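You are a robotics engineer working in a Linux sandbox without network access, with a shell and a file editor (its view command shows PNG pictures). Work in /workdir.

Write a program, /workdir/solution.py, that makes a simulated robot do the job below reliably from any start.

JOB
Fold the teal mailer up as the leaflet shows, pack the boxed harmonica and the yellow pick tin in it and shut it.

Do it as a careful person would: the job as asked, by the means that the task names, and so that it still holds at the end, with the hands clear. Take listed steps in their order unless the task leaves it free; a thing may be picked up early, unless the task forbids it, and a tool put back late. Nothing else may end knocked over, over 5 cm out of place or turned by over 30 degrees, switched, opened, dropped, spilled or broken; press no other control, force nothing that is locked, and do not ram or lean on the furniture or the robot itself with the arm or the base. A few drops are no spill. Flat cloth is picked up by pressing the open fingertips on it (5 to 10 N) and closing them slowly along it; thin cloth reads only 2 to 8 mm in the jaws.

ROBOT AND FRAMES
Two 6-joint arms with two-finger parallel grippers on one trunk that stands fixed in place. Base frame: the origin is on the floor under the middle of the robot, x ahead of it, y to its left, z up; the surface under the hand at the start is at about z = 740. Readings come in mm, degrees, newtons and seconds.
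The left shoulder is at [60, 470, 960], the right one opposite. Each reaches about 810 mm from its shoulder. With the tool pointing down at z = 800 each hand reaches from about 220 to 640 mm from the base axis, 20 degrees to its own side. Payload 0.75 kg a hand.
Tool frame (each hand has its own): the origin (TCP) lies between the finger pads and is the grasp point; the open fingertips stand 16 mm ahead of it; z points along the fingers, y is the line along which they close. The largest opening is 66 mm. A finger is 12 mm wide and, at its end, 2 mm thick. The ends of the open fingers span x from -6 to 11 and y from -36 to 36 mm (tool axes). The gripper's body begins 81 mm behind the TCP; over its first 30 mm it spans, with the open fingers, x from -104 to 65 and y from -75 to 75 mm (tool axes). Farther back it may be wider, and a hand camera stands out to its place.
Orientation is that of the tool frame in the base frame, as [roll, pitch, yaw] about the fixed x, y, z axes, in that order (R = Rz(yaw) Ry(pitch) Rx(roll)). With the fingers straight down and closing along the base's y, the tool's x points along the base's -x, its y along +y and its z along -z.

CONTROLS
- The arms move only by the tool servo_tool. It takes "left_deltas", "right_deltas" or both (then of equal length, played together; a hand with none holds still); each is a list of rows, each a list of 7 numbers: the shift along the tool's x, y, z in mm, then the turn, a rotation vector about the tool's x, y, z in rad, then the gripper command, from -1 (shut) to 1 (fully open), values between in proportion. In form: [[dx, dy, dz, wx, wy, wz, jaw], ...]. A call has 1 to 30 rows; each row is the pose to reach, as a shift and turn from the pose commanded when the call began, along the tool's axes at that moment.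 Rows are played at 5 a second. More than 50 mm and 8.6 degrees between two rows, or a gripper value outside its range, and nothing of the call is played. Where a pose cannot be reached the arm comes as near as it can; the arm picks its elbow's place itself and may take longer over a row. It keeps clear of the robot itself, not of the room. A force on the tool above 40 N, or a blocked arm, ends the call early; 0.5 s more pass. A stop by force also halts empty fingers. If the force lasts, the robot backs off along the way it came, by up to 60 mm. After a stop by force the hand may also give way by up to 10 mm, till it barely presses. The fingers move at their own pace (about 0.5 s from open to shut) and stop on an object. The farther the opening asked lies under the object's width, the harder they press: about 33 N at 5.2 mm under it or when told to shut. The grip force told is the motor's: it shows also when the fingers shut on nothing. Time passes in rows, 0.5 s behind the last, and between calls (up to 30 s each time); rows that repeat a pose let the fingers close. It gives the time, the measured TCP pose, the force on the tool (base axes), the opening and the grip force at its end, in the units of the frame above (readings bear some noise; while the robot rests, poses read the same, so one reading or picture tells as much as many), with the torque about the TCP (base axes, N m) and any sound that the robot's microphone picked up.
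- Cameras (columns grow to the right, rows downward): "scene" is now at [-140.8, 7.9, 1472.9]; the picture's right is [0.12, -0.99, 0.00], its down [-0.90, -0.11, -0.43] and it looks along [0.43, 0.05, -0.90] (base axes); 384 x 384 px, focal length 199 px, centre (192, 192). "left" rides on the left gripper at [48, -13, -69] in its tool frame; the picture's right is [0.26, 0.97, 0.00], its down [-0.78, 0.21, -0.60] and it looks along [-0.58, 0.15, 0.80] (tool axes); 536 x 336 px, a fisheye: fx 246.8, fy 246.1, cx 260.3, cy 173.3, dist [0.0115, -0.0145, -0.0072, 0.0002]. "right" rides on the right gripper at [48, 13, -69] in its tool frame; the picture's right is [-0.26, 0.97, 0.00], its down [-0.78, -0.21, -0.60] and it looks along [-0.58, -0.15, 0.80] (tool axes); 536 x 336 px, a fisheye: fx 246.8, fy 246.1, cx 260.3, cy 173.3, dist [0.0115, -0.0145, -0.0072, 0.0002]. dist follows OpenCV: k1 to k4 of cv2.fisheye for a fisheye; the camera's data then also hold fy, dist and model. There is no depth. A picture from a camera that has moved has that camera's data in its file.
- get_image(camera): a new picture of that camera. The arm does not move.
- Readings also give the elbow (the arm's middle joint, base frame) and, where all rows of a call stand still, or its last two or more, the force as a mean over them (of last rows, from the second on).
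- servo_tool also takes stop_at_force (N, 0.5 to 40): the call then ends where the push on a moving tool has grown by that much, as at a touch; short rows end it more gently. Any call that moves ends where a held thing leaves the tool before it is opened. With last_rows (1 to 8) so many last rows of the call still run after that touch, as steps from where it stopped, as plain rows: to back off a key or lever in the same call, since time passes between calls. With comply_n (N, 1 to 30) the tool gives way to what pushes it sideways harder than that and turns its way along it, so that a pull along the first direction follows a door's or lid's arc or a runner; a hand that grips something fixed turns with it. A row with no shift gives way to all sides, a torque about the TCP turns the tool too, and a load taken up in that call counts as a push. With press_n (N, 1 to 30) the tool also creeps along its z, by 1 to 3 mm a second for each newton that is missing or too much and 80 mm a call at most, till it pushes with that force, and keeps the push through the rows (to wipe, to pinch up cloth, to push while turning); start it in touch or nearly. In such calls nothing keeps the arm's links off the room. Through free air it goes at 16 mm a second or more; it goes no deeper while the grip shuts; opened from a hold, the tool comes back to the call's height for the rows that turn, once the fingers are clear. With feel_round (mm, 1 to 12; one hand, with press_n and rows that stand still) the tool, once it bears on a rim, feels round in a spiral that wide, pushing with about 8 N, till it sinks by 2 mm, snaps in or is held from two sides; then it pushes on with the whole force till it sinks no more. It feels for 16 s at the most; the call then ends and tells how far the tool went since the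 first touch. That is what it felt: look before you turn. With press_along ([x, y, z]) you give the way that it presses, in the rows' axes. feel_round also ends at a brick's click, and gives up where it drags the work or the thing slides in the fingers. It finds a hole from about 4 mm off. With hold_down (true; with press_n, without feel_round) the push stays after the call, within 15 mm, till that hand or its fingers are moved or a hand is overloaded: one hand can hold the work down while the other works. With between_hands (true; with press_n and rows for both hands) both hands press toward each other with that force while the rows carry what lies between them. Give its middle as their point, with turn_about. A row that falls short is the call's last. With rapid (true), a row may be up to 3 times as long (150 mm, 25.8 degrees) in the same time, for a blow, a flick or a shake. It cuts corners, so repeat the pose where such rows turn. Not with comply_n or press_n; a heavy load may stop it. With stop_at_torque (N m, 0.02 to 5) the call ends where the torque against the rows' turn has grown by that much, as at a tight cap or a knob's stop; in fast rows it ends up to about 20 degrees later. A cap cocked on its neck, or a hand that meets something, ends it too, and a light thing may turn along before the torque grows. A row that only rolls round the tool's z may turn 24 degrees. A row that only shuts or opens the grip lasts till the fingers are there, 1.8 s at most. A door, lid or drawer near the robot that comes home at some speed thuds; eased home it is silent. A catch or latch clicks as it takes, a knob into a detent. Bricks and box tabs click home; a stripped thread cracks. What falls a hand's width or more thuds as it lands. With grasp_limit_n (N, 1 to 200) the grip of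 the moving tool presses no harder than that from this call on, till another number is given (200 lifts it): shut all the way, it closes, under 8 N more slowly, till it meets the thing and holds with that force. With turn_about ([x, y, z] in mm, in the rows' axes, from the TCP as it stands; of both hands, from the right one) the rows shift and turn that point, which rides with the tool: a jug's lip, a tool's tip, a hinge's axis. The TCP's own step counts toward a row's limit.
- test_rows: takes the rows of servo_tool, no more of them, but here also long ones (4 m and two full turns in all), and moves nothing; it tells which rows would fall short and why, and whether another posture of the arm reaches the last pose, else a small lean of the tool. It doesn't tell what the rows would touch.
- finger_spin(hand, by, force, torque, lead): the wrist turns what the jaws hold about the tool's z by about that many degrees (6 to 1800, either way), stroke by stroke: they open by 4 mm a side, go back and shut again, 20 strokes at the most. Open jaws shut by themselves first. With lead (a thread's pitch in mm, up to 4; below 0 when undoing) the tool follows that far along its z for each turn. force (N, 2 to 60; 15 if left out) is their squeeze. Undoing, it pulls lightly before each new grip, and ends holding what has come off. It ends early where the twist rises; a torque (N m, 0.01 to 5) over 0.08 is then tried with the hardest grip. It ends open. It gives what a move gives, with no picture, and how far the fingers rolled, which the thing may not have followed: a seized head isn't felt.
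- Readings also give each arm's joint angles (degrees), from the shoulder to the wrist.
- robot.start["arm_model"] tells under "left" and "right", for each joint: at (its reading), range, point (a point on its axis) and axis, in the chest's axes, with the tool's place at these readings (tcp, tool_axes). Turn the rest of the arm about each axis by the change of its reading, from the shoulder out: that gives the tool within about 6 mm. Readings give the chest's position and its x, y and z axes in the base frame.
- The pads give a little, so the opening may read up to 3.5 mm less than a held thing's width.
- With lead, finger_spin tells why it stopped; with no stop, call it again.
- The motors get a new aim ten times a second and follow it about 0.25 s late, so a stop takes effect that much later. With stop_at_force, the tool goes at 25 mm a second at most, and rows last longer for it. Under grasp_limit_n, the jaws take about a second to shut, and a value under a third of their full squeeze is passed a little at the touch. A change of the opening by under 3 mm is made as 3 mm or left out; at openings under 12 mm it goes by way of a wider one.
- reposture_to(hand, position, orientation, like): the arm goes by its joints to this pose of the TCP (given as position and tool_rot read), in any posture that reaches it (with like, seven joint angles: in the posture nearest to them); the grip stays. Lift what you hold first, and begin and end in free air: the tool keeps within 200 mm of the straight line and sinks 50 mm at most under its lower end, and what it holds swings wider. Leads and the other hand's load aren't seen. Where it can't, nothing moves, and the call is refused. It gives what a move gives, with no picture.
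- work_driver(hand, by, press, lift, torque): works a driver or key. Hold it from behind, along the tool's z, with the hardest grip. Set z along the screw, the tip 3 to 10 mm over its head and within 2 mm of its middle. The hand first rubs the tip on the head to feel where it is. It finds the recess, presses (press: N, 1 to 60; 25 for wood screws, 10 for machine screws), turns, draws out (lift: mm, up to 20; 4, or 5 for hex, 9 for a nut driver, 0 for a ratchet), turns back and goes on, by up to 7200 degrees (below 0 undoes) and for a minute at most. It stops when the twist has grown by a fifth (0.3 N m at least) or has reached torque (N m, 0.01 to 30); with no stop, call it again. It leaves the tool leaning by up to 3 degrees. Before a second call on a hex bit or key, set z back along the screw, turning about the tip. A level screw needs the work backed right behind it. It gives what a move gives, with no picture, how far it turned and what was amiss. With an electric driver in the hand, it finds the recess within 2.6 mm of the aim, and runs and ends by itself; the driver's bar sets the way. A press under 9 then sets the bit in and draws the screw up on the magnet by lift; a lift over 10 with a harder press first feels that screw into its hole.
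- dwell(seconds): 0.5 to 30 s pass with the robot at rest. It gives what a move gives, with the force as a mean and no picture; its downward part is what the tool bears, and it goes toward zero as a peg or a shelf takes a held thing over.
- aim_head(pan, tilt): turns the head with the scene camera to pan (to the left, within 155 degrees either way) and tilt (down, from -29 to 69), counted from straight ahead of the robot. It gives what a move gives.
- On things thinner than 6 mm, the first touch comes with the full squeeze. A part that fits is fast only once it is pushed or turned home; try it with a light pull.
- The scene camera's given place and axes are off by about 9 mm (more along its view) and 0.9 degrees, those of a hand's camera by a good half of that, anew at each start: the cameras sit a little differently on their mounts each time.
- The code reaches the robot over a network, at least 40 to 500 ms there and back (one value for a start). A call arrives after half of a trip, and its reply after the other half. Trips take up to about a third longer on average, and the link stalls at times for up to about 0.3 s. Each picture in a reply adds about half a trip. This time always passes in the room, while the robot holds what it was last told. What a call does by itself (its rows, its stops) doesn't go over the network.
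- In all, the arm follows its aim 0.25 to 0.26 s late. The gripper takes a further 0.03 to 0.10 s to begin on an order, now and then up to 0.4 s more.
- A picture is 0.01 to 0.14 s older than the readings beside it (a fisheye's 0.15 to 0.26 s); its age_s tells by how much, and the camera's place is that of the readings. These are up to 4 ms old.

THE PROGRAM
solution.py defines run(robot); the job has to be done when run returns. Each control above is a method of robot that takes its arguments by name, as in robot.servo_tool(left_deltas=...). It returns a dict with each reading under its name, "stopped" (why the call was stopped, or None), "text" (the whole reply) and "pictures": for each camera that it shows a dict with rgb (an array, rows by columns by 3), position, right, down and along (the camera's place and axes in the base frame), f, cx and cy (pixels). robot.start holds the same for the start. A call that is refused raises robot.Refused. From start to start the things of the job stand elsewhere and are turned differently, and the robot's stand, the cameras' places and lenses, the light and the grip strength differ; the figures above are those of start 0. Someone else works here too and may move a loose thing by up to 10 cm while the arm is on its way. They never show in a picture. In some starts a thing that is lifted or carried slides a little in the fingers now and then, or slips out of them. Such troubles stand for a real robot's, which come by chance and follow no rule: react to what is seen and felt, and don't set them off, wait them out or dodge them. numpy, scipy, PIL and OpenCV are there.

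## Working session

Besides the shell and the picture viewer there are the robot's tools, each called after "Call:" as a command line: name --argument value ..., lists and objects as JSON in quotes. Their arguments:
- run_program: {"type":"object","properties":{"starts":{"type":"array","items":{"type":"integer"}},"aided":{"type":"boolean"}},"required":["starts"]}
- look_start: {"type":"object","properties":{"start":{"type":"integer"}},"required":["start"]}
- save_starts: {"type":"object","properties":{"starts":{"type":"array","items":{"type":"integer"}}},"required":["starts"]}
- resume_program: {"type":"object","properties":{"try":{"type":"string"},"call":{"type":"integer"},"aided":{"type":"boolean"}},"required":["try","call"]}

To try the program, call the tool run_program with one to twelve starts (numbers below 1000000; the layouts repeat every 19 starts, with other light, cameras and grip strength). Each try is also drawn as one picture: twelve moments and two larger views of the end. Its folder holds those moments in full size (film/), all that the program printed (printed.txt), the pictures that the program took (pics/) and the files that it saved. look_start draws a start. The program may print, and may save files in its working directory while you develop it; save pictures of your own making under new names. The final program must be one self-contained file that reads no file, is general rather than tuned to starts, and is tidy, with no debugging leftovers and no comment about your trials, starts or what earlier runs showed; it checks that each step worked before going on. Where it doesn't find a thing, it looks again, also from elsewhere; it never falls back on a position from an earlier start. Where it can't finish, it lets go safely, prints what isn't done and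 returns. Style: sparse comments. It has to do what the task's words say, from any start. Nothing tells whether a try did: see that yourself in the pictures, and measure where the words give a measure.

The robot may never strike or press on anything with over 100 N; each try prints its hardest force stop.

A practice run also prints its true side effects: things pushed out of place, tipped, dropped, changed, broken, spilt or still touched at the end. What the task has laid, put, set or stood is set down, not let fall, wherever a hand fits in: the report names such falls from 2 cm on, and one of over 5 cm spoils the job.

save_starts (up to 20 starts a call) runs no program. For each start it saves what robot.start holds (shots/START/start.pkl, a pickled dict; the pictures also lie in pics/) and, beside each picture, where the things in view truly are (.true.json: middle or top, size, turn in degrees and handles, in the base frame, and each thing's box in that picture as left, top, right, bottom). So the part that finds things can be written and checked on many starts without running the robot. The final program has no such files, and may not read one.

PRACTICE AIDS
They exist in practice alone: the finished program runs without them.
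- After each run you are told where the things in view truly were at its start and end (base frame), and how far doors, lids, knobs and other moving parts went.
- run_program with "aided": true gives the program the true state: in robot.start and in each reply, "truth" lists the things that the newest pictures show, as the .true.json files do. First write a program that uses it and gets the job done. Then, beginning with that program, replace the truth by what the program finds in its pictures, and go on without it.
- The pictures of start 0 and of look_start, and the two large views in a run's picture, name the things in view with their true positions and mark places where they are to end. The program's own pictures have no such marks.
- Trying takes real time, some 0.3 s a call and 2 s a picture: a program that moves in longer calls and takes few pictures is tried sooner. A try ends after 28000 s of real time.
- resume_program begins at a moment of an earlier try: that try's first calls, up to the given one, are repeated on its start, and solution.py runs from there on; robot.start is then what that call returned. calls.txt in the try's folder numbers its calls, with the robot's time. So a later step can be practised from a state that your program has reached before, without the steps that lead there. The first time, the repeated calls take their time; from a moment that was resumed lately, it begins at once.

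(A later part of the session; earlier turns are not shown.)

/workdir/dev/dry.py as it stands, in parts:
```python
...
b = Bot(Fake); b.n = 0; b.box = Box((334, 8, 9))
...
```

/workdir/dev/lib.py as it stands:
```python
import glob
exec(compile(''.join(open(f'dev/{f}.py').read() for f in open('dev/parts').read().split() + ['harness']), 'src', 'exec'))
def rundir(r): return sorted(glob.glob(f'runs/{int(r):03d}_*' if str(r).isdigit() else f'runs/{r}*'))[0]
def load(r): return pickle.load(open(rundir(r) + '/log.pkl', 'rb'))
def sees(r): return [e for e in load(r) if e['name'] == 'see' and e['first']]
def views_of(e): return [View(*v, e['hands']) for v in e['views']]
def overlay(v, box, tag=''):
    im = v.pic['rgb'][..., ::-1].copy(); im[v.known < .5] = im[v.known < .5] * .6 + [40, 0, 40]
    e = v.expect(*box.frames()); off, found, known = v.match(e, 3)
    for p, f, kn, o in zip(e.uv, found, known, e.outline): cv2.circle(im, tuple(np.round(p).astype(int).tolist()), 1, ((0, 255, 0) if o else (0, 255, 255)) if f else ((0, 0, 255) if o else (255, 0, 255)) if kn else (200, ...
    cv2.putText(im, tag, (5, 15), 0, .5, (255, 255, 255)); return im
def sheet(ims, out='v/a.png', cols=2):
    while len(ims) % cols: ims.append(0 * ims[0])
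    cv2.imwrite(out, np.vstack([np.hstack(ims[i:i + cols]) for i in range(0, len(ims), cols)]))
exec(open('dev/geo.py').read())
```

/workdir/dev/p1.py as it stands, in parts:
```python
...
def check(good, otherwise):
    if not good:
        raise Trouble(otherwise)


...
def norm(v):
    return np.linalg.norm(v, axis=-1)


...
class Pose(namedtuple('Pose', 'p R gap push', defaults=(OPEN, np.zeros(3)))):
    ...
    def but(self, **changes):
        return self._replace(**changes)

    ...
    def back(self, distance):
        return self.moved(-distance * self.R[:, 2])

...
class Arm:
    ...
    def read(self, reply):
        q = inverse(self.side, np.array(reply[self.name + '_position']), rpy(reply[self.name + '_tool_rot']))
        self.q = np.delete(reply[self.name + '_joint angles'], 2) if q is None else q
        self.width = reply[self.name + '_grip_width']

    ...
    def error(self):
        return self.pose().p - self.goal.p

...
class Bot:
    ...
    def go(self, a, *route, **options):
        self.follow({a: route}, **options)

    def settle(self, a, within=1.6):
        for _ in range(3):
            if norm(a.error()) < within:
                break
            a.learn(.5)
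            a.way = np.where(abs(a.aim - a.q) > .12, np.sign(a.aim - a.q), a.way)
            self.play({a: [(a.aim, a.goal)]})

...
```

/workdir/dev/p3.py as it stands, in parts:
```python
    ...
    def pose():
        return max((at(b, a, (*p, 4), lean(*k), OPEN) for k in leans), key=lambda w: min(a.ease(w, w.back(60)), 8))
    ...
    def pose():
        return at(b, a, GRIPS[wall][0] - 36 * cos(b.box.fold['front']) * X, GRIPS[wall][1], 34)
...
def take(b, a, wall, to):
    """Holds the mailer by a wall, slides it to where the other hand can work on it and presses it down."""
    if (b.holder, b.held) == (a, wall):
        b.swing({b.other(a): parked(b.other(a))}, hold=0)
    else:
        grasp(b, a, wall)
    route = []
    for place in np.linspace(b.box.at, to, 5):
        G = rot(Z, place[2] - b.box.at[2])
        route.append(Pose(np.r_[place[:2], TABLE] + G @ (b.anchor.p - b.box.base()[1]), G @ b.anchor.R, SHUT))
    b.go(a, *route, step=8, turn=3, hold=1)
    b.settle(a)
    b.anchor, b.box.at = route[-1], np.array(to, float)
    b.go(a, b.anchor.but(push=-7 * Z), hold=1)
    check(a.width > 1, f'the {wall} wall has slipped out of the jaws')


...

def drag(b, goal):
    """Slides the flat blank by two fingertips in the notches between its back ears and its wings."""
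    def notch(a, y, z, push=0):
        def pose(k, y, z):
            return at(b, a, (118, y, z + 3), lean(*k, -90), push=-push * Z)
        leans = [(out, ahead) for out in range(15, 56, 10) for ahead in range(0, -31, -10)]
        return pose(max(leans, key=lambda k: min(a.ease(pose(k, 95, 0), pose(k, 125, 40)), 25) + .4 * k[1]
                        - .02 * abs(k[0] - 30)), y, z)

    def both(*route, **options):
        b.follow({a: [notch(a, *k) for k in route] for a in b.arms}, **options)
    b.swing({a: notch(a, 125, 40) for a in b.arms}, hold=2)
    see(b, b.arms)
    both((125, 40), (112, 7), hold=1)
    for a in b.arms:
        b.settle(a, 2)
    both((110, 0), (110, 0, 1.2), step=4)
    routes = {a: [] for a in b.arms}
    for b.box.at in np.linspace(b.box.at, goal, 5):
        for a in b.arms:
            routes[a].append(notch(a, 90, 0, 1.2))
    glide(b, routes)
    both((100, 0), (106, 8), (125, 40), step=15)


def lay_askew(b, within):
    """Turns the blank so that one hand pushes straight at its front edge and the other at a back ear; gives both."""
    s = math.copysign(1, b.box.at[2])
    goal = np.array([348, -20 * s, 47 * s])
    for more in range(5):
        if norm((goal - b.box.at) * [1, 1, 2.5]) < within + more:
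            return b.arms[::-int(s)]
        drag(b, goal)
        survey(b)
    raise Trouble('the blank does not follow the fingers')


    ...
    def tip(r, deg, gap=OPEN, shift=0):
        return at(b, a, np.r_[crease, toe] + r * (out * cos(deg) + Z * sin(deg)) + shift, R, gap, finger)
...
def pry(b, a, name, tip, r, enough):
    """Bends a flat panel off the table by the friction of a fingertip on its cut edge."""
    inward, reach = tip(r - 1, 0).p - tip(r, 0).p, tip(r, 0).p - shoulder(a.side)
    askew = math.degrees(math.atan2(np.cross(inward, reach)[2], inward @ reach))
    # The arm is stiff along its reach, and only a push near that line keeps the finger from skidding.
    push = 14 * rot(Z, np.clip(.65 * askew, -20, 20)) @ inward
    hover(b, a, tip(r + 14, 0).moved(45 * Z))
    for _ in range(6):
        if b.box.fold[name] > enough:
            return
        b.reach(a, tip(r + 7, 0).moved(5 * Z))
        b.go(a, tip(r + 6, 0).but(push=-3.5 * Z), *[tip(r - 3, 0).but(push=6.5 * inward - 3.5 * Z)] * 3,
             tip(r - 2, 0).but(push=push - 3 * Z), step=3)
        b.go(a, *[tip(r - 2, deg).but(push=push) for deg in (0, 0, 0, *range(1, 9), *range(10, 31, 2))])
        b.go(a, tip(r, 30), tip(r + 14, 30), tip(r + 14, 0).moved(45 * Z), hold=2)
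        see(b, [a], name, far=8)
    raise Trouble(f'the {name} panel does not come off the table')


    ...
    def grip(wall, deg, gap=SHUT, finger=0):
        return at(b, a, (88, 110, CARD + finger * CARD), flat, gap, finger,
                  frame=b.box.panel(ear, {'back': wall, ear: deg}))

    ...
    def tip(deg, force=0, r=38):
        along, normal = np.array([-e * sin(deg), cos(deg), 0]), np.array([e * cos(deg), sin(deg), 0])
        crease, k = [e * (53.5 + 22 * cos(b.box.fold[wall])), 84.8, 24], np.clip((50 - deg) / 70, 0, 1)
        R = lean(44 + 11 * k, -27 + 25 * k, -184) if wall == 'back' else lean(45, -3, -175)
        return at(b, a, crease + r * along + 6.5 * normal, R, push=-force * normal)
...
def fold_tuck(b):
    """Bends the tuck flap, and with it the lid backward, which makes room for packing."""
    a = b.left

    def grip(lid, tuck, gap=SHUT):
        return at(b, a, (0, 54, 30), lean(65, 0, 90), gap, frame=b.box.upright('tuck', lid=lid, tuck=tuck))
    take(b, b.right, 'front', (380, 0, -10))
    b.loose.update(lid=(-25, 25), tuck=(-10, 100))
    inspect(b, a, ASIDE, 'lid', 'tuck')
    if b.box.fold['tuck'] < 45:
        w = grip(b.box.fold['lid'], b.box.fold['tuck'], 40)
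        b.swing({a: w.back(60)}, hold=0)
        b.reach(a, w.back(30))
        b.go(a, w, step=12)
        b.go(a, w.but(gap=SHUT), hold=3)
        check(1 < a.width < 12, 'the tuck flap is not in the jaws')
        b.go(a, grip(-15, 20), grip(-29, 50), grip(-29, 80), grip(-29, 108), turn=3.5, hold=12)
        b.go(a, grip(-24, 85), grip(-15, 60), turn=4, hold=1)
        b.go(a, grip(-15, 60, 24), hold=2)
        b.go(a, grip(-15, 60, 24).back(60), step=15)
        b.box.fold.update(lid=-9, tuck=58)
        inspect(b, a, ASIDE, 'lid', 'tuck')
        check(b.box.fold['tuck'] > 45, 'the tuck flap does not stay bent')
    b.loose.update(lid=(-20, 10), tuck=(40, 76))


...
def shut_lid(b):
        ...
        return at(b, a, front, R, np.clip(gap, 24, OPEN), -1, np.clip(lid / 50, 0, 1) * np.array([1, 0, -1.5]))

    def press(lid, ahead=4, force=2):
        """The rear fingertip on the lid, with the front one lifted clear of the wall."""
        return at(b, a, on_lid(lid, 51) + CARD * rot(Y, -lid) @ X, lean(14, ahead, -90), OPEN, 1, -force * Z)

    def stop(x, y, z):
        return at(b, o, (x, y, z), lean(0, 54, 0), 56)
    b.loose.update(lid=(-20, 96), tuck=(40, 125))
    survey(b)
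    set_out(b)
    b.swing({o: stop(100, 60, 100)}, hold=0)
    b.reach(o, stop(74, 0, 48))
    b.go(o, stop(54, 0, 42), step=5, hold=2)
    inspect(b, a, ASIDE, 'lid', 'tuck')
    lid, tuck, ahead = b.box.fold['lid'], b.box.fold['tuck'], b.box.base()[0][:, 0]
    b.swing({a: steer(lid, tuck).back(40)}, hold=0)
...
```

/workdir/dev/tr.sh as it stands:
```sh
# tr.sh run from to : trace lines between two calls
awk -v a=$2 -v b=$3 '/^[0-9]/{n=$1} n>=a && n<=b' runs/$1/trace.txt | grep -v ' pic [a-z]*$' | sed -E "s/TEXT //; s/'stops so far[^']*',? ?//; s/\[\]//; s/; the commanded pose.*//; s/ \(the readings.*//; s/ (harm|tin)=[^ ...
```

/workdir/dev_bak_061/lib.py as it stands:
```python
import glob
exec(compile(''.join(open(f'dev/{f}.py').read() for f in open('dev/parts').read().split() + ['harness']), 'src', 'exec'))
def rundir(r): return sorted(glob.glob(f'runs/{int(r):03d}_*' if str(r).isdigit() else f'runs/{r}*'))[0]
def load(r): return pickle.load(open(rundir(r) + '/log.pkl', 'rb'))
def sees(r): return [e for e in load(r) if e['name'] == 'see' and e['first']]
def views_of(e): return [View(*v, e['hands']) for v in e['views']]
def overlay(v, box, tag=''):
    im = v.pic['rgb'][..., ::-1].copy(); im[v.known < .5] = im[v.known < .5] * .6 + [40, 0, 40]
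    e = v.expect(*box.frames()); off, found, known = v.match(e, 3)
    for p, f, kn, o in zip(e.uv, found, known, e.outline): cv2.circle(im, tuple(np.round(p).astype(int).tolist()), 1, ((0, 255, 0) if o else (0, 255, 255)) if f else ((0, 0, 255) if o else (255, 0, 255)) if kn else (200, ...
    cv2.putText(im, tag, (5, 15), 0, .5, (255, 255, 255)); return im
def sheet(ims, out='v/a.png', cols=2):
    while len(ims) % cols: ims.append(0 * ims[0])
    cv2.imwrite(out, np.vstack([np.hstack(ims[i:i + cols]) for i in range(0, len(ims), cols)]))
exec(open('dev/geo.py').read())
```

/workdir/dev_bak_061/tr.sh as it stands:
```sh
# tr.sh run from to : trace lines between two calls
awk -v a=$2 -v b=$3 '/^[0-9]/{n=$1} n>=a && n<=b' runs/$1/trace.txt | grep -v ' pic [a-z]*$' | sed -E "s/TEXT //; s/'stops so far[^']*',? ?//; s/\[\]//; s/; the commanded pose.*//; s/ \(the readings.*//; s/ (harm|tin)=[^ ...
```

```bash
cd /workdir && python3 - <<'E'
s=open('dev/p3.py').read()
def rep(old,new):
    global s
    assert s.count(old)==1, old
    s=s.replace(old,new)
rep("""        b.go(a, tip(r + 6, 0).but(push=-3.5 * Z), *[tip(r - 3, 0).but(push=6.5 * inward - 3.5 * Z)] * 3,
             tip(r - 2, 0).but(push=push - 3 * Z), step=3)
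        b.go(a, *[tip(r - 2, deg).but(push=push) for deg in (0, 0, 0, *range(1, 9), *range(10, 31, 2))])
""","""        b.go(a, tip(r + 6, 0).but(push=-3.5 * Z), step=3, hold=1)
        up = max(a.error()[2] - 1, 0) * Z
        # The push comes before the move, or the slanted finger digs into the table.
        b.go(a, *[tip(r + k, 0, shift=up).but(push=6.5 * inward - 3.5 * Z) for k in (6, 6, -3, -3, -3)],
             tip(r - 2, 0, shift=up).but(push=push - 3 * Z), step=3)
        b.go(a, *[tip(r - 2, deg, shift=up).but(push=push) for deg in (0, 0, 0, *range(1, 9), *range(10, 31, 2))])
""")
rep("""    goal = np.array([348, -20 * s, 47 * s])
""","""    goal, play = np.array([348, -20 * s, 47 * s]), np.array([8, 8, 3])
""")
rep("        drag(b, goal)\n","        drag(b, goal + np.clip(goal - b.box.at, -play, play))\n")
rep("    if (b.holder, b.held) == (a, wall):","    if (b.holder, b.held) == (a, wall) and norm(a.pose().p - b.anchor.p) < 6:")
open('dev/p3.py','w').write(s)
E
cat dev/geo.py; bash dev/tr.sh 061_start37 470 500 | head -50
```

```text
from scipy.spatial import ConvexHull
def cuboid(x, y, z): return np.array([[a, b, c] for a in x for b in y for c in z], float)
def hand_hulls(w):
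    H = {}
    for s in (1, -1):
        P = []
        for k, xa, xb, ya, yb in ((0, -1.2, 8.5, 0, 2.2), (60, -23.1, 20.7, 6.1, 27.8), (97, -25, 25, 8, 30)):
            P += [[x, s * (w / 2 + y), 15.7 - k] for x in (xa, xb) for y in (ya, yb)]
        H['f+' if s > 0 else 'f-'] = np.array(P)
    H['rail'] = cuboid((-15, 17), (-75, 75), (-80, -106))
    H['mount'] = cuboid((-104, -62), (-23, 23), (-97, -150))
    H['arm'] = cuboid((-62, -20), (-23, 23), (-118, -155))
    H['cam'] = cuboid((36, 66), (-26, 26), (-64, -92))
    H['body'] = cuboid((-27, 29), (-33, 33), (-106, -225))
    return {k: v - TIP for k, v in H.items()}
def dense(P, ds=6):
    h = ConvexHull(P); out = []
    for tri in P[h.simplices]:
        n = int(max(np.linalg.norm(tri - np.roll(tri, 1, 0), axis=1)) / ds) + 1
        out += [tri[0] + (tri[1] - tri[0]) * i / n + (tri[2] - tri[0]) * j / n for i in range(n + 1) for j in range(n + 1 - i)]
    return np.unique(np.round(out), axis=0), np.unique(h.equations.round(5), axis=0)
_HC = {}
def hand(w):
    w = round(w)
    if w not in _HC: _HC[w] = {k: (*dense(v, 8), v) for k, v in hand_hulls(w).items()}
    return _HC[w]
def panel_points(ds=6):
    out = {}
    for n, (_, _, _, line) in PANELS.items():
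        L = np.array(line, np.float32); lo, hi = L.min(0), L.max(0)
        P = [(x, y) for x in np.arange(lo[0], hi[0], ds) for y in np.arange(lo[1], hi[1], ds) if cv2.pointPolygonTest(L, (float(x), float(y)), False) >= 0]
        for a, c in zip(L, np.roll(L, 1, 0)): P += list(np.linspace(a, c, int(np.linalg.norm(a - c) / 2.5) + 2))
        out[n] = np.c_[np.array(P), np.full(len(P), CARD)]
    return out
PP = panel_points()
def sdist(P, eq): return (eq[:, :3] @ P.T + eq[:, 3:]).max(0).min()
def clear(h, p, R, w, box=None, fold=None, other=None, lim=12, fine=False):
    rd = (lambda v: round(v, 1)) if fine else round
    """near things of a hand pose"""
    out = {}
    q = inverse(SIDE[h], p - R @ TIP, R)
    if q is None: out['REACH'] = 0
    elif not (q[1] < 66 and q[2] > 28 and 8 < q[4] < 120 and abs(q[5]) < 166 and abs(q[3]) < 166): out['JOINT'] = tuple(q.round().astype(int).tolist())
    H = hand(w)
    if box is not None: BP = {n: (PP[n] @ G.T + t - p) @ R for n, G, t in zip(NAMES, *box.frames(fold))}
    for k, (P, eq, V) in H.items():
        Q = P @ R.T + p
        z = (V @ R.T + p)[:, 2].min() - TABLE
        if z < lim and (k[0] != 'f' or z < -1): out[k + '/table'] = rd(z)
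        d = np.maximum(Q[:, 0] - 177, Q[:, 2] - 835).min()
        if d < lim: out[k + '/plate'] = rd(d)
        d = norm(Q - np.clip(Q, [360, -563, 700], [720, -313, 830])).min()
        if d < 25: out[k + '/BASKET'] = rd(d)
        if box is not None:
            for n, S in BP.items():
                d = sdist(S, eq) - CARD
                if d < (lim if k[0] != 'f' or fine else 3): out[k + '/' + n] = rd(d)
        if other is not None:
            p2, R2, w2 = other
            for k2, (_, eq2, _) in hand(w2).items():
                d = sdist((Q - p2) @ R2, eq2)
                if d < lim + 8: out[k + '/o' + k2] = rd(d)
    return out
def draw(box, hands, fold=None, views=((0, 90), (-90, 0), (180, 0), (-130, 30)), sc=1.0, size=420):
    faces = []
    for n, G, t in zip(NAMES, *box.frames(fold)):
        L = np.array(PANELS[n][3]); faces.append((np.c_[L, np.full(len(L), CARD)] @ G.T + t, (150, 150, 40)))
    for p, R, w in hands:
        for k, V in hand_hulls(w).items():
            Q = V @ R.T + p
            faces += [(Q[s], (60, 60, 200) if k == 'cam' else (110, 110, 110)) for s in ConvexHull(V).simplices]
    ims = []
    for az, el in views:
        d = rot(Z, az) @ rot(Y, -el) @ X if el != 90 else Z
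        r = np.cross(Z, d) if el != 90 else -Y
        r /= np.linalg.norm(r); u = np.cross(d, r)
        im = np.full((size, size, 3), 235, np.uint8); zb = np.full((size, size), -1e9); c0 = np.r_[box.at[:2], TABLE + 70]
        gx, gy = np.meshgrid(np.arange(size), np.arange(size))
        for P, col in faces:
            Q = np.c_[(P - c0) @ r * sc + size / 2, -(P - c0) @ u * sc + size / 2, (P - c0) @ d]
            m = np.zeros((size, size), np.uint8); cv2.fillPoly(m, [np.round(Q[:, :2]).astype(np.int32)], 1)
            e = np.zeros((size, size), np.uint8)
            if col[0] == 150: cv2.polylines(e, [np.round(Q[:, :2]).astype(np.int32)], True, 1)
            k = np.linalg.lstsq(np.c_[Q[:, :2], np.ones(len(Q))], Q[:, 2], rcond=1e-6)[0]
            z = np.clip(k[0] * gx + k[1] * gy + k[2], Q[:, 2].min(), Q[:, 2].max())
            n = np.linalg.svd(P - P.mean(0))[2][2]
            w = (m > 0) & (z > zb); zb[w] = z[w]; im[w] = np.array(col) * (.6 + .4 * abs(n @ np.array([.3, .5, .81]))); im[w & (e > 0)] = 0
        if el == 0: cv2.line(im, (0, int(size / 2 + 70 * sc)), (size, int(size / 2 + 70 * sc)), (0, 100, 200))
        ims.append(im)
    return np.hstack(ims)
   # see 1 far16 116/120-0 381,0,-12 jump 1,-2,-1 err 3,-1,-1 *lid=-2(-1) *tuck=76(52)
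471 fold_tuck:1318 l8:-107,273,241 e1,-1,1 w65.4 box=378/1/-11/3/2
   # see 2 far16 249/256-0 382,-1,-11 jump 2,-3,-1 err 4,-2,0 *lid=-1(-1) *tuck=59(52)
473 fold_tuck:1318 l7:-26,162,140 e-2,0,0 w65.4
== 8 bend the left wing (after call 473)
474 take:987 l6:-107,274,240 e0,-1,0 w65.4
475 take:994 r7:-60,-22,45 e0,3,7 w2.4 box=373/1/-10/2/1
476 settle:353 r1:-59,-22,45 e1,4,7 w2.4 box=373/1/-10/1/1
477 settle:353 r1:-59,-22,45 e1,4,7 w2.4 box=373/1/-10/1/0
478 settle:353 r1:-59,-22,45 e1,4,7 w2.4
479 take:997 r3:-57,-21,45 e1,4,7 w2.4 ['stopped in row 3 (right hand): the force on the tool passed its limit at 40 N
   # TROUBLE stopped in row 3 (right hand): the force on the tool passed its limit at 40 N
480 retreat:1562 l3:-101,277,239 e-1,0,-1 w65.4 box=373/2/-10/0/0 
481 retreat:1566 l1:-105,286,254 e-4,1,-1 w65.4 box=373/2/-10/1/0 
482 retreat:1566 l1:-106,294,275 e-3,0,-1 w65.4 box=373/2/-10/0/0 
483 retreat:1566 l2:-107,298,300 e-3,0,-2 w65.4 
484 retreat:1566 l2:-105,298,326 e-1,1,-1 w65.4 
485 retreat:1562 r3:-57,-21,45 e0,0,0 w24.3 
486 retreat:1566 r1:-59,-32,58 e-2,-1,-2 w24.3 
487 retreat:1566 r2:-58,-41,78 e-1,-1,-2 w24.3 
488 retreat:1566 r2:-59,-45,104 e-1,-1,-3 w24.3 
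489 retreat:1566 r2:-57,-46,130 e0,-1,-2 w24.3 
490 retreat:1569 l5:-101,277,238 e-2,0,-2 w65.4 
491 retreat:1569 r13:-1,-292,240 e-2,2,0 w66.0 
492 survey:949 l3:-102,277,237 e-3,0,-3 w65.4 r3:1,-295,240 e-1,-1,0 w66.0 
   # see 2 far16 353/362-2 377,0,-10 jump -3,0,0 err 4,-2,0 *F=90(89) *B=88(89) *lid=1(-1) *tuck=50(52)
495 survey:949 l3:-98,277,237 e-2,-1,-3 w65.4 r3:2,-295,240 e-1,-1,0 w66.0 
   # see 2 far16 341/356-2 377,0,-10 jump 0,0,0 err 4,-2,0
498 hover:923 r13:-53,-60,92 e1,-3,-5 w33.9 
   # see 1 far0 87/95-2 376,1,-10 jump -1,1,0 err 3,-1,0 tuck=48(52)
500 grasp:975 r3:-53,-42,66 e1,-3,-3 w33.9 
```

```bash
cd /workdir && bash dev/tr.sh 061_start37 566 665 1 | head -120
```

```text
566 press_wing:1353 r3:45,-143,155 e0,-1,-1 w44.1 
567 fold_wing:1368 r11:-19,-162,138 e1,-2,-2 w66.0 
   # see 1 far16 157/162-0 377,0,10 jump 0,1,0 err 3,-2,0 *Rw=91(93)
== 10 pack the harmonica (after call 568)
569 take:987 r6:-96,-278,240 e0,0,0 w66.0 
570 take:994 l19:-42,63,44 e-1,1,0 w8.4 box=298/-30/-30/2/0 
571 settle:353 l1:-42,63,43 e-1,1,-1 w8.4 box=299/-29/-30/1/0 
572 take:997 l3:-26,85,42 e-1,1,-2 w8.4 box=300/-30/-30/1/0 
573 release:942 l3:-26,85,42 e-1,1,-2 w8.4 
574 release:943 l2:-25,85,44 e0,0,0 w30.6 box=300/-30/-30/0/0 
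575 release:944 l5:-53,83,107 e1,-1,0 w30.6 
576 survey:949 l21:-139,292,240 e0,0,0 w66.0 r21:149,-213,239 e-1,-2,-1 w66.0 
   # see 2 far16 354/361-0 304,-32,-30 jump -1,0,0 err 4,-2,0
   # glimpse 0.57 [412.1 326.7  66. ]
579 find:1405 l9:-86,366,148 e-3,1,-2 w66.0 
   # hover 1.0 [458.7 342.7  67.4]
581 find:1405 l4:-53,405,148 e-2,3,-2 w66.0 
   # hover 1.0 [457.  343.5  67.2]
583 pick:1427 l8:-55,402,54 e-2,-1,-1 w66.0 
   # close 1.0 [456.8 343.3  67.3] turn 180
585 pick:1432 l2:-54,402,33 e-1,0,0 w66.0 
586 pick:1433 l4:-54,401,5 e-1,-1,0 w66.0 
587 pick:1434 l5:-55,401,4 e-2,-1,-1 w33.3 harm=453/345/751/-113/0 
588 put_in:1461 l4:-55,401,28 e-1,-1,-2 w33.3 harm=453/345/774/-113/0 
589 put_in:1463 l8:-16,183,32 e-1,-2,0 w33.3 harm=377/139/778/-120/10 
590 put_in:1465 l3:-30,157,89 e-2,-3,-1 w33.3 harm=350/124/835/-120/24 
591 put_in:1466 l8:-27,0,84 e-3,0,-1 w33.3 harm=275/-14/830/-120/24 
592 settle:353 l1:-26,-1,84 e-2,-1,-1 w33.3 harm=276/-15/830/-120/24 
593 settle:353 l1:-24,0,84 e0,0,-1 w33.3 harm=278/-15/830/-120/24 
594 put_in:1468 l14:22,-2,14 e-1,-2,1 w33.3 box=301/-30/-29/2/1 harm=317/-40/760/-120/23 
595 put_in:1473 l4:22,-2,14 e-1,-2,1 w42.3 box=301/-30/-29/1/1 harm=320/-41/754/-120/1 
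596 put_in:1474 l10:-23,1,84 e1,1,-1 w42.3 box=301/-30/-29/0/0 harm=320/-40/753/-120/0 
597 nudge:1441 l19:-23,-1,81 e1,-1,1 w24.3 
598 nudge:1442 l16:10,-1,16 e-1,-1,1 w24.3 box=304/-32/-29/0/0 harm=330/-46/753/-120/0 
599 nudge:1443 l8:-22,2,79 e2,2,-1 w24.3 
600 lies_inside:1488 l16:-36,11,119 e2,1,-1 w66.0 
   # see 1 far8 81/87-0 315,-39,-29 jump 11,-7,0 err 11,-7,0 F=85(89) B=94(90)
   # inside harmonica 0.73 23 2 88
602 nudge:1441 l14:-23,-1,81 e1,-1,1 w24.3 
603 nudge:1442 l16:11,-1,16 e0,-1,1 w24.3 box=311/-37/-29/0/0 harm=342/-53/753/-119/0 
604 nudge:1443 l8:-23,2,79 e1,2,-1 w24.3 Lw=93 Rw=92 
605 lies_inside:1496 l19:-29,139,119 e1,-1,-1 w64.2 Lw=76 box=311/-36/-29/0/0 
606 lies_inside:1497 l14:-148,295,242 e0,0,2 w64.2 
== 11 pack the pick tin (after call 606)
607 survey:949 l3:-148,295,241 e0,0,1 w64.2 r3:135,-214,240 e-1,-3,0 w66.0 
   # see 2 far16 359/368-1 315,-39,-29 jump 0,1,0 err 4,-3,0 Lw=91(76)
610 hover:923 l21:-58,86,107 e0,1,0 w34.2 
   # see 1 far0 120/127-0 318,-37,-29 jump 3,2,1 err 7,-1,0 Lw=91(76)
612 grasp:975 l3:-43,86,77 e1,2,0 w34.2 
613 grasp:976 l6:-28,86,45 e1,1,1 w34.2 
614 settle:353 l1:-27,85,44 e2,0,0 w33.9 box=311/-36/-29/1/0 harm=342/-53/754/-119/0 
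615 settle:353 l1:-28,85,43 e0,0,-1 w34.2 box=311/-36/-29/2/2 harm=341/-53/756/-119/2 
616 grasp:977 l4:-29,84,44 e0,-1,0 w8.4 Li=88 box=310/-33/-29/1/0 harm=340/-50/754/-119/0 
617 take:994 l6:-37,85,44 e1,2,0 w8.4 Lt=93 box=301/-28/-30/1/0 harm=332/-46/754/-120/0 
618 settle:353 l1:-39,85,44 e0,2,0 w8.4 box=300/-28/-30/1/0 harm=330/-45/754/-120/0 
619 settle:353 l1:-40,82,44 e-1,-1,0 w8.4 box=298/-29/-30/1/0 harm=328/-47/754/-120/0 
620 take:997 l3:-30,83,44 e-2,-1,0 w8.4 box=297/-30/-30/0/0 harm=327/-47/753/-120/0 ["left hand out of reach, approached as far as the arm can: row 2 (row 2: the arm would meet the robot's b
621 release:942 l3:-29,82,45 e-1,-3,1 w8.4 box=296/-31/-30/1/0 harm=326/-48/754/-120/0 
622 release:943 l2:-27,81,46 e1,-4,2 w30.6 Lt=91 box=296/-31/-30/0/0 harm=326/-49/753/-120/0 
623 release:944 l5:-59,80,109 e-1,-4,2 w30.6 
624 survey:949 l21:-138,290,241 e1,-2,1 w65.4 r21:151,-213,241 e0,-2,1 w66.0 
   # see 2 far16 350/355-0 299,-33,-30 jump -6,-1,0 err 3,-2,0 Lw=90(76)
   # glimpse 0.73 [ 317.2 -281.8    0.3]
627 find:1405 r12:142,-206,147 e1,-1,-3 w66.0 
   # hover 1.0 [ 338.1 -283.2   -0. ]
629 pick:1427 r13:160,-197,53 e1,-1,-2 w66.0 tin=338/-194/748/-90/0 
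630 pick:1428 pic right tin=338/-187/748/-91/0
   # close 0.09 [ 361.3 -310.6    2.1] turn 150
   # TROUBLE the pick tin has been moved
631 retreat:1562 l3:-136,291,241 e0,-2,1 w65.4 
632 retreat:1566 l1:-140,303,256 e1,2,0 w65.4 
633 retreat:1566 l1:-144,309,276 e1,1,0 w65.4 
634 retreat:1566 l2:-146,312,303 e1,1,0 w65.4 
635 retreat:1566 l2:-146,313,328 e1,2,0 w65.4 
636 retreat:1562 r3:161,-196,52 e0,0,-2 w66.0 
637 retreat:1566 r1:161,-196,66 e1,0,-5 w66.0 
638 retreat:1566 r1:161,-197,89 e1,-1,-5 w66.0 
639 retreat:1566 r1:161,-198,116 e1,-1,-5 w66.0 
640 retreat:1566 r1:162,-197,142 e2,-1,-5 w66.0 
641 retreat:1569 l5:-137,293,241 e-1,-2,1 w65.4 
642 retreat:1569 r11:156,-205,238 e0,1,-2 w66.0 
643 survey:949 l3:-137,292,239 e-1,-2,-1 w65.4 r3:156,-206,239 e0,0,-1 w66.0 
   # see 2 far16 351/354-0 299,-33,-30 jump 0,0,0 err 3,-2,0 *F=88(89) *B=90(90) *lid=-0(-1) *tuck=51(52) *Lw=74(76) *Rw=89(92)
   # glimpse 0.73 [ 317.2 -281.8    0.3]
646 find:1405 r12:142,-207,148 e1,-1,-2 w66.0 
   # hover 0.98 [ 342.  -187.8   -3.9]
648 find:1405 r6:112,-113,149 e-3,-1,-1 w66.0 
   # hover 1.0 [ 342.2 -189.4    0. ]
650 pick:1427 r13:116,-114,53 e0,-1,-2 w66.0 lid=1 tuck=54 
   # close 1.0 [ 341.1 -189.5    0.2] turn 150
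652 pick:1432 r2:116,-114,32 e1,0,-1 w66.0 
653 pick:1433 r4:115,-115,5 e0,-1,0 w66.0 
654 pick:1434 r5:115,-114,4 e1,-1,-1 w48.6 tin=337/-189/748/-92/0 
655 put_in:1461 r4:116,-114,27 e1,-1,-3 w48.6 tin=337/-189/771/-92/0 
656 put_in:1463 r4:30,-181,27 e2,-1,-3 w48.6 B=91 box=287/-30/-36/0/0 harm=314/-51/753/-126/0 tin=229/-204/771/-92/1 
657 put_in:1465 r4:-13,-138,78 e-1,-3,-2 w48.6 Rw=93 box=287/-26/-37/0/0 harm=314/-47/753/-127/0 tin=214/-145/820/-92/8 
658 put_in:1466 r7:-24,-1,78 e0,-1,0 w48.6 box=328/24/-36/0/0 harm=355/4/753/-125/0 tin=273/-21/819/-92/8 
659 put_in:1468 r11:-22,4,65 e-5,4,57 w49.8 Ri=87 Rt=93 Rw=91 box=329/26/-36/0/0 harm=356/5/753/-126/0 tin=277/-17/810/-92/7 ['stopped in row 8 (right hand): the force on the tool passed its
660 put_back:1483 r4:-25,-1,76 e-1,-1,-2 w49.8 tin=272/-20/821/-94/10 
661 put_back:1483 r6:-8,-135,79 e4,0,-1 w49.8 Rw=75 box=328/22/-34/0/0 harm=355/3/753/-124/0 tin=218/-144/825/-93/10 
662 put_back:1483 r8:32,-180,30 e4,0,0 w49.8 tin=232/-204/777/-93/9 
663 put_back:1483 r5:116,-110,30 e1,4,0 w49.8 tin=339/-185/778/-92/8 
664 put_back:1484 r5:117,-112,8 e2,2,0 w49.8 tin=339/-187/756/-92/8 
   # TROUBLE stopped in row 8 (right hand): the force on the tool passed its limit at 53 N
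665 retreat:1562 l3:-137,290,237 e0,-2,-1 w65.4 
```

```bash
cd /workdir && for r in 060_start26 060_start27 060_start31 060_start35 061_start19 061_start23 061_start25 061_start28 061_start30 061_start36 061_start37; do echo $r; awk '/^== 7/{f=1} /^== 8/{f=0} f' runs/$r/trace.txt | grep -E 'fold_tuck:13(1[0-9]|0[0-9])|take:99[47]' | grep -v pic | sed -E "s/TEXT.*//" | cut -c1-130 | tail -9 | grep -vE 'l(3|4|5|6|7|8):.* w(65|66|40|39|23|24)[.0-9]* *$'; done
```

```text
060_start26
349 fold_tuck:1311 l4:56,54,197 e1,0,1 w1.8 lid=-1 tuck=1
350 fold_tuck:1313 l30:75,48,167 w1.8 B=85 F=90 box=385/-11/-14/0/0 lid=-16 tuck=100
351 fold_tuck:1313 l6:75,48,167 e-1,-6,8 w1.9
352 fold_tuck:1314 l10:58,50,187 e-2,-4,3 w1.9 B=88 box=385/-11/-13/0/0 lid=-8 tuck=55
353 fold_tuck:1315 l3:61,53,187 e0,-1,3 w23.9 box=385/-11/-13/1/0 lid=-5
355 fold_tuck:1318 l25:-18,160,139 e2,0,-1 w65.8
060_start27
380 fold_tuck:1310 l3:52,56,198 e1,2,1 w39.6 box=373/-10/-13/2/1 
381 fold_tuck:1311 l4:53,56,198 e2,2,2 w1.9 box=373/-10/-13/1/1 lid=-1 
382 fold_tuck:1313 l30:73,53,167 w1.9 B=86 F=89 box=374/-13/-14/0/0 lid=-17 tuck=100 
383 fold_tuck:1313 l6:73,53,167 e-1,-1,8 w1.9 
384 fold_tuck:1314 l10:58,53,187 e-1,-1,3 w1.9 B=88 lid=-8 tuck=55 
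385 fold_tuck:1315 l3:60,56,186 e1,2,1 w24.1 box=374/-13/-14/1/0 lid=-5 
386 fold_tuck:1316 l4:43,109,200 e2,1,-3 w24.1 box=374/-12/-14/1/0 
387 fold_tuck:1318 l25:-20,162,137 e0,2,-3 w65.9 
060_start31
300 fold_tuck:1311 l4:54,53,195 e0,-1,-1 w1.7
301 fold_tuck:1313 l30:76,54,165 w1.7 B=85 box=368/-2/-10/0/0 lid=-19 tuck=102
302 fold_tuck:1313 l6:76,54,165 e1,0,6 w1.7
303 fold_tuck:1314 l10:59,54,185 e0,0,1 w1.7 B=88 lid=-11 tuck=57
304 fold_tuck:1315 l3:61,56,185 e1,2,1 w23.8 box=368/-2/-10/1/0 lid=-8
306 fold_tuck:1318 l25:-19,160,141 e1,0,1 w66.1
060_start35
297 fold_tuck:1311 l4:55,54,196 e0,0,0 w2.0
298 fold_tuck:1313 l30:74,51,165 w2.0 B=85 box=378/-9/-13/0/0 lid=-18 tuck=100
299 fold_tuck:1313 l6:74,51,165 e-2,-3,6 w2.0
300 fold_tuck:1314 l10:59,51,186 e-3,-3,2 w2.0 B=88 box=379/-9/-13/0/0 lid=-10 tuck=55
301 fold_tuck:1315 l3:61,55,186 e0,1,2 w24.0 box=379/-9/-13/1/0 lid=-6
303 fold_tuck:1318 l25:-21,162,139 e-1,2,-1 w66.0 box=378/-9/-13/1/0
061_start19
372 fold_tuck:1311 l4:54,54,195 e-1,0,-1 w1.8 
373 fold_tuck:1313 l30:73,48,166 w1.9 B=86 box=383/-6/-12/0/0 lid=-16 tuck=99 
374 fold_tuck:1313 l6:73,48,166 e-4,-6,7 w1.9 
375 fold_tuck:1314 l10:57,49,186 e-5,-5,2 w1.9 B=89 lid=-7 tuck=52 
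376 fold_tuck:1315 l3:62,55,186 e1,1,2 w23.9 box=383/-6/-12/1/0 lid=-5 
378 fold_tuck:1318 l25:-21,162,139 e-1,2,-1 w65.5 
061_start23
333 fold_tuck:1311 l4:55,53,197 e-1,-1,0 w1.8
334 fold_tuck:1313 l30:73,49,166 w1.8 B=85 box=384/-12/-12/0/0 lid=-16 tuck=100
335 fold_tuck:1313 l6:73,49,166 e-3,-5,7 w1.8
336 fold_tuck:1314 l10:58,50,187 e-3,-4,3 w1.8 B=88 lid=-8 tuck=55
337 fold_tuck:1315 l3:62,54,187 e1,0,3 w23.9 box=384/-12/-12/1/0 lid=-5
339 fold_tuck:1318 l25:-20,162,140 e0,2,0 w65.5
061_start25
381 fold_tuck:1311 l4:56,52,196 e0,-2,0 w1.8
382 fold_tuck:1313 l30:74,49,166 w1.8 B=85 box=379/-4/-13/0/0 lid=-17 tuck=100
383 fold_tuck:1313 l6:74,49,166 e-2,-5,7 w1.8
384 fold_tuck:1314 l10:58,49,187 e-3,-5,3 w1.8 B=89 lid=-8 tuck=54
385 fold_tuck:1315 l3:61,53,186 e0,-1,2 w23.7 box=379/-4/-13/1/0 lid=-6
387 fold_tuck:1318 l25:-20,161,138 e0,1,-2 w66.0
391 fold_tuck:1318 l7:-30,161,138 e-1,0,-2 w66.0 box=379/-4/-12/1/0
061_start28
399 fold_tuck:1311 l4:57,53,198 e1,-1,1 w1.9 box=380/-7/-11/0/0 lid=-1 tuck=1 
400 fold_tuck:1313 l30:74,50,167 w1.9 B=85 box=382/-9/-13/0/0 lid=-17 tuck=101 
401 fold_tuck:1313 l6:74,50,167 e-1,-4,8 w1.9 
402 fold_tuck:1314 l10:58,50,188 e-1,-4,4 w1.9 B=88 lid=-9 tuck=55 
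403 fold_tuck:1315 l3:61,53,188 e2,-1,4 w24.0 box=382/-9/-13/1/0 lid=-6 
405 fold_tuck:1318 l25:-17,159,142 e3,-1,2 w65.9 
061_start30
331 fold_tuck:1311 l4:56,53,196 e1,-1,0 w1.8 box=376/-1/-11/0/0 tuck=2
332 fold_tuck:1313 l30:71,49,166 w1.8 B=85 box=378/-3/-13/0/0 lid=-16 tuck=100
333 fold_tuck:1313 l5:71,49,166 e-4,-5,7 w1.8
334 fold_tuck:1314 l10:58,49,186 e-2,-5,2 w1.8 B=88 lid=-8 tuck=55
335 fold_tuck:1315 l3:62,56,186 e3,2,2 w23.9 box=378/-3/-13/1/0 lid=-4 tuck=54
337 fold_tuck:1318 l25:-18,160,142 e2,0,2 w65.7 B=89
061_start36
346 fold_tuck:1311 l4:56,55,195 e2,1,-1 w1.6 box=381/-10/-11/0/0 lid=-1
347 fold_tuck:1313 l30:71,54,164 w1.6 B=85 box=382/-11/-12/0/0 lid=-16 tuck=102
348 fold_tuck:1313 l6:71,54,164 e0,0,4 w1.6
349 fold_tuck:1314 l10:54,54,185 e0,0,1 w1.6 B=88 lid=-8 tuck=56
350 fold_tuck:1315 l3:55,55,184 e0,1,0 w24.0 box=382/-11/-12/1/0 lid=-5
352 fold_tuck:1318 l25:-21,163,137 e-1,3,-3 w65.6
061_start37
463 fold_tuck:1311 l4:47,54,196 e1,0,0 w1.8 box=378/1/-10/4/4 tuck=2
464 fold_tuck:1313 l30:72,53,166 w1.8 B=85 F=88 box=379/1/-11/0/0 lid=-13 tuck=97
465 fold_tuck:1313 l6:72,54,166 e1,0,7 w1.8
466 fold_tuck:1314 l10:55,53,183 e0,-1,-1 w1.8 B=88 box=379/1/-11/1/0 lid=-4 tuck=52
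467 fold_tuck:1315 l3:55,53,183 e0,-1,-1 w23.7 B=89 F=89 box=379/1/-11/2/1 lid=-1
468 fold_tuck:1316 l4:37,107,200 e0,-1,-2 w23.7 box=379/1/-11/2/2
469 fold_tuck:1318 l25:-19,160,139 e1,0,-1 w65.4 box=378/1/-11/2/2
471 fold_tuck:1318 l8:-107,273,241 e1,-1,1 w65.4 box=378/1/-11/3/2
```

```bash
cd /workdir && bash dev/tr.sh 061_start37 440 463
```

```text
440 roll_side:1253 l12:-7,92,10 e-2,7,-21 w9.3 B=89 Li=98 Lt=82 box=388/-30/18/1/0 ['heard: click, click']
441 roll_side:1257 l9:-4,87,20 e1,3,-5 w24.3 box=390/-31/18/1/1
442 roll_side:1258 l6:-4,85,78 e1,2,-2 w24.3 box=390/-31/18/1/0
443 press_top:1263 l1:-4,85,78 e1,2,-2 w0.0
444 press_top:1264 l4:-3,84,75 e2,1,1 w0.0
445 settle:353 l1:-8,85,72 e-3,2,-2 w0.0
446 settle:353 l1:-8,84,73 e-3,0,-1 w0.0
447 settle:353 l1:-6,83,73 e-1,-1,-1 w0.0
448 press_top:1266 l9:-6,83,61 e-1,-1,-4 w0.0 Li=86 Lt=95
449 press_top:1267 l7:-4,111,93 e1,-2,-2 w0.0
450 lock_side:1292 l17:-20,158,138 e0,-2,-2 w65.7 box=390/-32/18/1/0
   # see 1 far16 140/168-4 394,-33,18 jump -3,4,0 err 4,-1,0
   # see 1 far48 140/168-4 394,-33,18 jump -3,4,0 err 4,-1,0
   # see 1 far48 146/169-4 394,-33,18 jump -2,4,0 err 4,-1,0 *F=90(90) *B=89(89)
== 7 bend the tuck flap (after call 451)
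452 take:987 l13:40,326,237 e-1,0,-3 w65.7 Lt=94 box=390/-32/18/0/0
453 take:994 r15:-57,41,45 e8,-1,7 w2.4 box=380/1/-10/1/0
454 settle:353 r1:-57,41,45 e8,-1,7 w2.4 box=380/1/-10/1/1
455 settle:353 r1:-59,42,45 e6,0,7 w2.4 box=380/1/-10/3/3
456 settle:353 r1:-60,42,45 e5,1,7 w2.4 box=380/1/-10/4/4
457 take:997 r3:-54,-21,45 e4,3,7 w2.4 box=379/1/-10/4/4
458 fold_tuck:1305 l8:-24,158,136 e-4,-2,-4 w65.7
   # see 1 far16 147/156-2 380,2,-11 jump 0,2,-1 err 1,1,-1 *lid=1(0) *tuck=3(0)
460 fold_tuck:1308 l29:43,108,221 e0,0,-1 w39.9
461 fold_tuck:1309 l3:42,81,209 e-2,0,0 w39.9
462 fold_tuck:1310 l3:46,54,195 e0,0,-1 w39.9
463 fold_tuck:1311 l4:47,54,196 e1,0,0 w1.8 box=378/1/-10/4/4 tuck=2
```

```bash
cd /workdir && grep -h -E 'take:994' runs/06[01]_start*/trace.txt | sed -E 's/.* e([-0-9,]+) w.*/\1/' | python3 -c "
import sys,numpy as np
E=np.array([[int(v) for v in l.split(',')] for l in sys.stdin if l[0] in '-0123456789' and ' ' not in l.strip()]); n=np.linalg.norm(E,axis=1); print(len(n),np.sort(n).round(1)[::-1][:25]); print(E[np.argsort(-n)[:12]])"
python3 - <<'E'
exec(open('/workdir/dev/lib.py').read())
import os
for r in sorted(glob.glob('runs/06[01]_*')):
    S=pickle.load(open(r+'/states.pkl','rb')); out=[]
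    for k,(n,raw) in S.items():
        st=pickle.loads(raw)
        if st['holder']: out.append(f"{k}:{norm(st['holder'].pose().p-st['anchor'].p):.1f}")
    print(r,*out)
E
```

```text
92 [10.7  7.6  5.4  5.4  4.9  4.5  4.4  4.1  4.1  4.1  3.6  3.5  3.3  3.3
  3.3  3.2  3.2  3.   3.   2.8  2.4  2.4  2.4  2.4  2.4]
[[ 8 -1  7]
 [ 0  3  7]
 [-3  4 -2]
 [-2  4 -3]
 [ 4 -2  2]
 [-4  0 -2]
 [ 1  3  3]
 [ 4  0  1]
 [-4 -1  0]
 [ 2  2  3]
 [ 3 -2  0]
 [ 2  2  2]]
runs/060_start26 4:2.1 5:1.3 6:1.0 7:4.2 8:2.1 9:0.3 10:0.8
runs/060_start27 4:1.9 5:1.1 6:4.0 7:5.6 8:2.3 9:2.3 10:1.2
runs/060_start31 4:2.0 5:1.2 6:2.0 7:2.8 8:1.8 9:1.3 10:2.3
runs/060_start35 4:2.0 5:1.7 6:3.8 7:5.0 8:1.9 9:1.3 10:6.1
runs/061_start19 4:1.1 5:2.3 6:6.1 7:6.2 8:1.3 9:1.5 10:0.4
runs/061_start23 4:2.8 5:1.0 6:6.1 7:5.7 8:2.6 9:1.8 10:1.8
runs/061_start25 4:2.5 5:1.4 6:6.3 7:4.8 8:3.2 9:1.2 10:6.0
runs/061_start28 4:2.0 5:1.3 6:3.1 7:3.1 8:1.9 9:1.0 10:2.1
runs/061_start30 4:2.7 5:1.2 6:3.0 7:3.1 8:1.7 9:2.0 10:1.8
runs/061_start32
runs/061_start36 4:1.4 5:2.5 6:0.7 7:4.2 8:0.4 9:3.0 10:1.7
runs/061_start37 4:1.1 5:1.4 6:6.6 7:7.6 8:8.3 9:2.3 10:2.1
```

```bash
cd /workdir && python3 - <<'E'
s=open('dev/p3.py').read()
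def rep(old,new):
    global s
    assert s.count(old)==1, old
    s=s.replace(old,new)
rep("    if (b.holder, b.held) == (a, wall) and norm(a.pose().p - b.anchor.p) < 6:","    if (b.holder, b.held) == (a, wall):")
rep("""    b.go(a, *route, step=8, turn=3, hold=1)
    b.settle(a)
""","""    b.go(a, *route, step=8, turn=3, hold=1)
    check(norm(a.error()) < 6.8, f'the {wall} wall has slid in the jaws')
    b.settle(a)
""")
rep("""        b.go(a, grip(-15, 20), grip(-29, 50), grip(-29, 80), grip(-29, 108), turn=3.5, hold=12)
        b.go(a, grip(-24, 85), grip(-15, 60), turn=4, hold=1)
        b.go(a, grip(-15, 60, 24), hold=2)
        b.go(a, grip(-15, 60, 24).back(60), step=15)
        b.box.fold.update(lid=-9, tuck=58)
""","""        b.go(a, grip(-20, 20), grip(-38, 50), grip(-38, 80), grip(-38, 108), turn=3.5, hold=12)
        b.go(a, grip(-33, 85), grip(-22, 60), turn=4, hold=1)
        b.go(a, grip(-22, 60, 24), hold=2)
        b.go(a, grip(-22, 60, 24).back(60), step=15)
        b.box.fold.update(lid=-15, tuck=56)
""")
rep("b.loose.update(lid=(-25, 25), tuck=(-10, 100))","b.loose.update(lid=(-30, 25), tuck=(-10, 100))")
rep("b.loose.update(lid=(-20, 10), tuck=(40, 76))","b.loose.update(lid=(-26, 10), tuck=(40, 76))")
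rep("b.loose.update(lid=(-20, 96), tuck=(40, 125))","b.loose.update(lid=(-26, 96), tuck=(40, 125))")
open('dev/p3.py','w').write(s)
E
python3 dev/dry.py 'FING=True; LIM=10; steps(7,12)'
```

```text
== 7 bend the tuck flap
198 take:995 r 15 {'r:f+/front': -1, 'r:f-/front': -7, 'r:cam/front': 8, 'r:cam/right outer': 8, 'r:cam/right top': 8}
199 take:999 r 3 {'r:f+/front': -1, 'r:f-/front': -1}
204 fold_tuck:1316 l 4 {'l:f+/tuck': -1, 'l:f-/tuck': -1}
205 fold_tuck:1318 l 35 {'l:f+/left wing': -12}
206 fold_tuck:1319 l 10 {'l:f+/left wing': -8, 'l:f+/lid': 2, 'l:f+/tuck': -2}
207 fold_tuck:1320 l 3 {'l:f+/lid': 1, 'l:f+/tuck': -6}
208 fold_tuck:1321 l 4 {'l:f+/tuck': -3}
== 8 bend the left wing
211 take:995 r 7 {'r:f+/front': -1, 'r:f-/front': -1}
212 take:999 r 3 {'r:f+/front': -1, 'r:f-/front': -1}
217 turn_wing:1337 l 4 {'l:f+/left wing': -1, 'l:f-/left wing': -1}
218 turn_wing:1339 l 30 {'l:f+/left wing': -6, 'l:f-/left wing': -1, 'l:rail/omount': 14}
219 turn_wing:1340 l 11 {'l:rail/omount': 14}
225 press_wing:1356 l 50 {'l:f-/left wing': -6, 'l:f+/lid': 0, 'l:cam/left wing': 7, 'l:f+/left wing': 3, 'l:f-/tuck': 2}
226 press_wing:1357 l 9 {'l:f+/lid': 2, 'l:f-/left wing': -4, 'l:cam/left wing': 10}
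227 press_wing:1358 l 3 {'l:f-/left wing': -2}
== 9 bend the right wing
229 release:943 r 3 {'r:f+/front': -1, 'r:f-/front': -1}
235 grasp:977 l 6 {'l:f+/front': -1}
236 grasp:978 l 4 {'l:f+/front': -1, 'l:f+/left front ear': -1, 'l:f+/left outer': 2, 'l:f+/left top': -4, 'l:f+/left inner': -4, 'l:f-/front': 1, 'l:f-/left front ear': -1, 'l:f-/left outer': -4, 'l:f-/left top': -4, 'l:f-/left inner': 2}
237 take:995 l 10 {'l:f+/front': -6, 'l:f+/left front ear': -1, 'l:f+/left outer': 2, 'l:f+/left top': -4, 'l:f+/left inner': -4, 'l:f-/front': -6, 'l:f-/left front ear': -6, 'l:f-/left outer': -4, 'l:f-/left top': -5, 'l:f-/left inner': -3}
238 take:999 l 3 {'l:f+/front': -1, 'l:f+/left front ear': -1, 'l:f+/left outer': 2, 'l:f+/left top': -4, 'l:f+/left inner': -4, 'l:f-/front': 1, 'l:f-/left front ear': -1, 'l:f-/left outer': -4, 'l:f-/left top': -4, 'l:f-/left inner': 2}
243 turn_wing:1337 r 4 {'r:f+/right wing': -1, 'r:f-/right wing': -1}
244 turn_wing:1339 r 30 {'r:f+/right wing': -1, 'r:f-/right wing': -6}
251 press_wing:1356 r 50 {'r:f+/right wing': -6, 'r:f-/lid': 0, 'r:cam/right wing': 7, 'r:f+/tuck': 2, 'r:f-/right wing': 3}
252 press_wing:1357 r 9 {'r:f+/right wing': -4, 'r:f-/lid': 2, 'r:cam/right wing': 10}
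253 press_wing:1358 r 3 {'r:f+/right wing': -2}
== 10 pack the harmonica
256 take:995 l 19 {'l:f+/front': -6, 'l:f+/left front ear': -2, 'l:f+/left outer': 2, 'l:f+/left top': -5, 'l:f+/left inner': -5, 'l:f-/front': -6, 'l:f-/left front ear': -6, 'l:f-/left outer': -6, 'l:f-/left top': -6, 'l:f-/left inner': -6, 'l:mount/plate': 6}
257 take:999 l 3 {'l:f+/front': -1, 'l:f+/left front ear': -1, 'l:f+/left outer': 2, 'l:f+/left top': -4, 'l:f+/left inner': -4, 'l:f-/front': 1, 'l:f-/left front ear': -1, 'l:f-/left outer': -4, 'l:f-/left top': -4, 'l:f-/left inner': 2, 'l:mount/plate': 9}
258 release:943 l 3 {'l:f+/front': -1, 'l:f+/left front ear': -1, 'l:f+/left outer': 2, 'l:f+/left top': -4, 'l:f+/left inner': -4, 'l:f-/front': 1, 'l:f-/left front ear': -1, 'l:f-/left outer': -4, 'l:f-/left top': -4, 'l:f-/left inner': 2, 'l:mount/plate': 9}
259 release:944 l 2 {'l:f+/front': -1, 'l:mount/plate': 9}
271 put_in:1473 l 14 {'l:cam/left wing': 9}
272 put_in:1478 l 4 {'l:f-/base': 1, 'l:f-/front': 1, 'l:cam/left wing': 9}
273 put_in:1479 l 10 {'l:f-/front': 0, 'l:cam/left wing': 10}
275 nudge:1447 l 16 {'l:mount/plate': 8, 'l:cam/lid': 8}
279 nudge:1447 l 16 {'l:mount/plate': 8, 'l:cam/lid': 8}
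== 11 pack the pick tin
285 pick:1437 r 2 {'r:cam/BASKET': 23}
286 pick:1438 r 4 {'r:cam/BASKET': 0}
287 pick:1439 r 5 {'r:f+/BASKET': 18, 'r:cam/BASKET': 0}
288 put_in:1466 r 4 {'r:f+/BASKET': 19, 'r:cam/BASKET': 3}
289 put_in:1468 r 5 {'r:cam/BASKET': 20}
== 12 shut the lid
301 shut_lid:1539 r 7 {'r:f+/back': -3, 'r:f-/back': -1, 'r:cam/lid': 4}
304 shut_lid:1543 l 3 {'l:f-/tuck': -2}
305 shut_lid:1548 l 4 {'l:f-/tuck': -2}
306 shut_lid:1548 l 11 {'l:f+/tuck': -3}
315 shut_lid:1551 l 5 {'l:rail/tuck': -1}
316 shut_lid:1552 l 11 {'l:rail/tuck': -2}
317 shut_lid:1554 l 5 {'l:f+/lid': 0}
```

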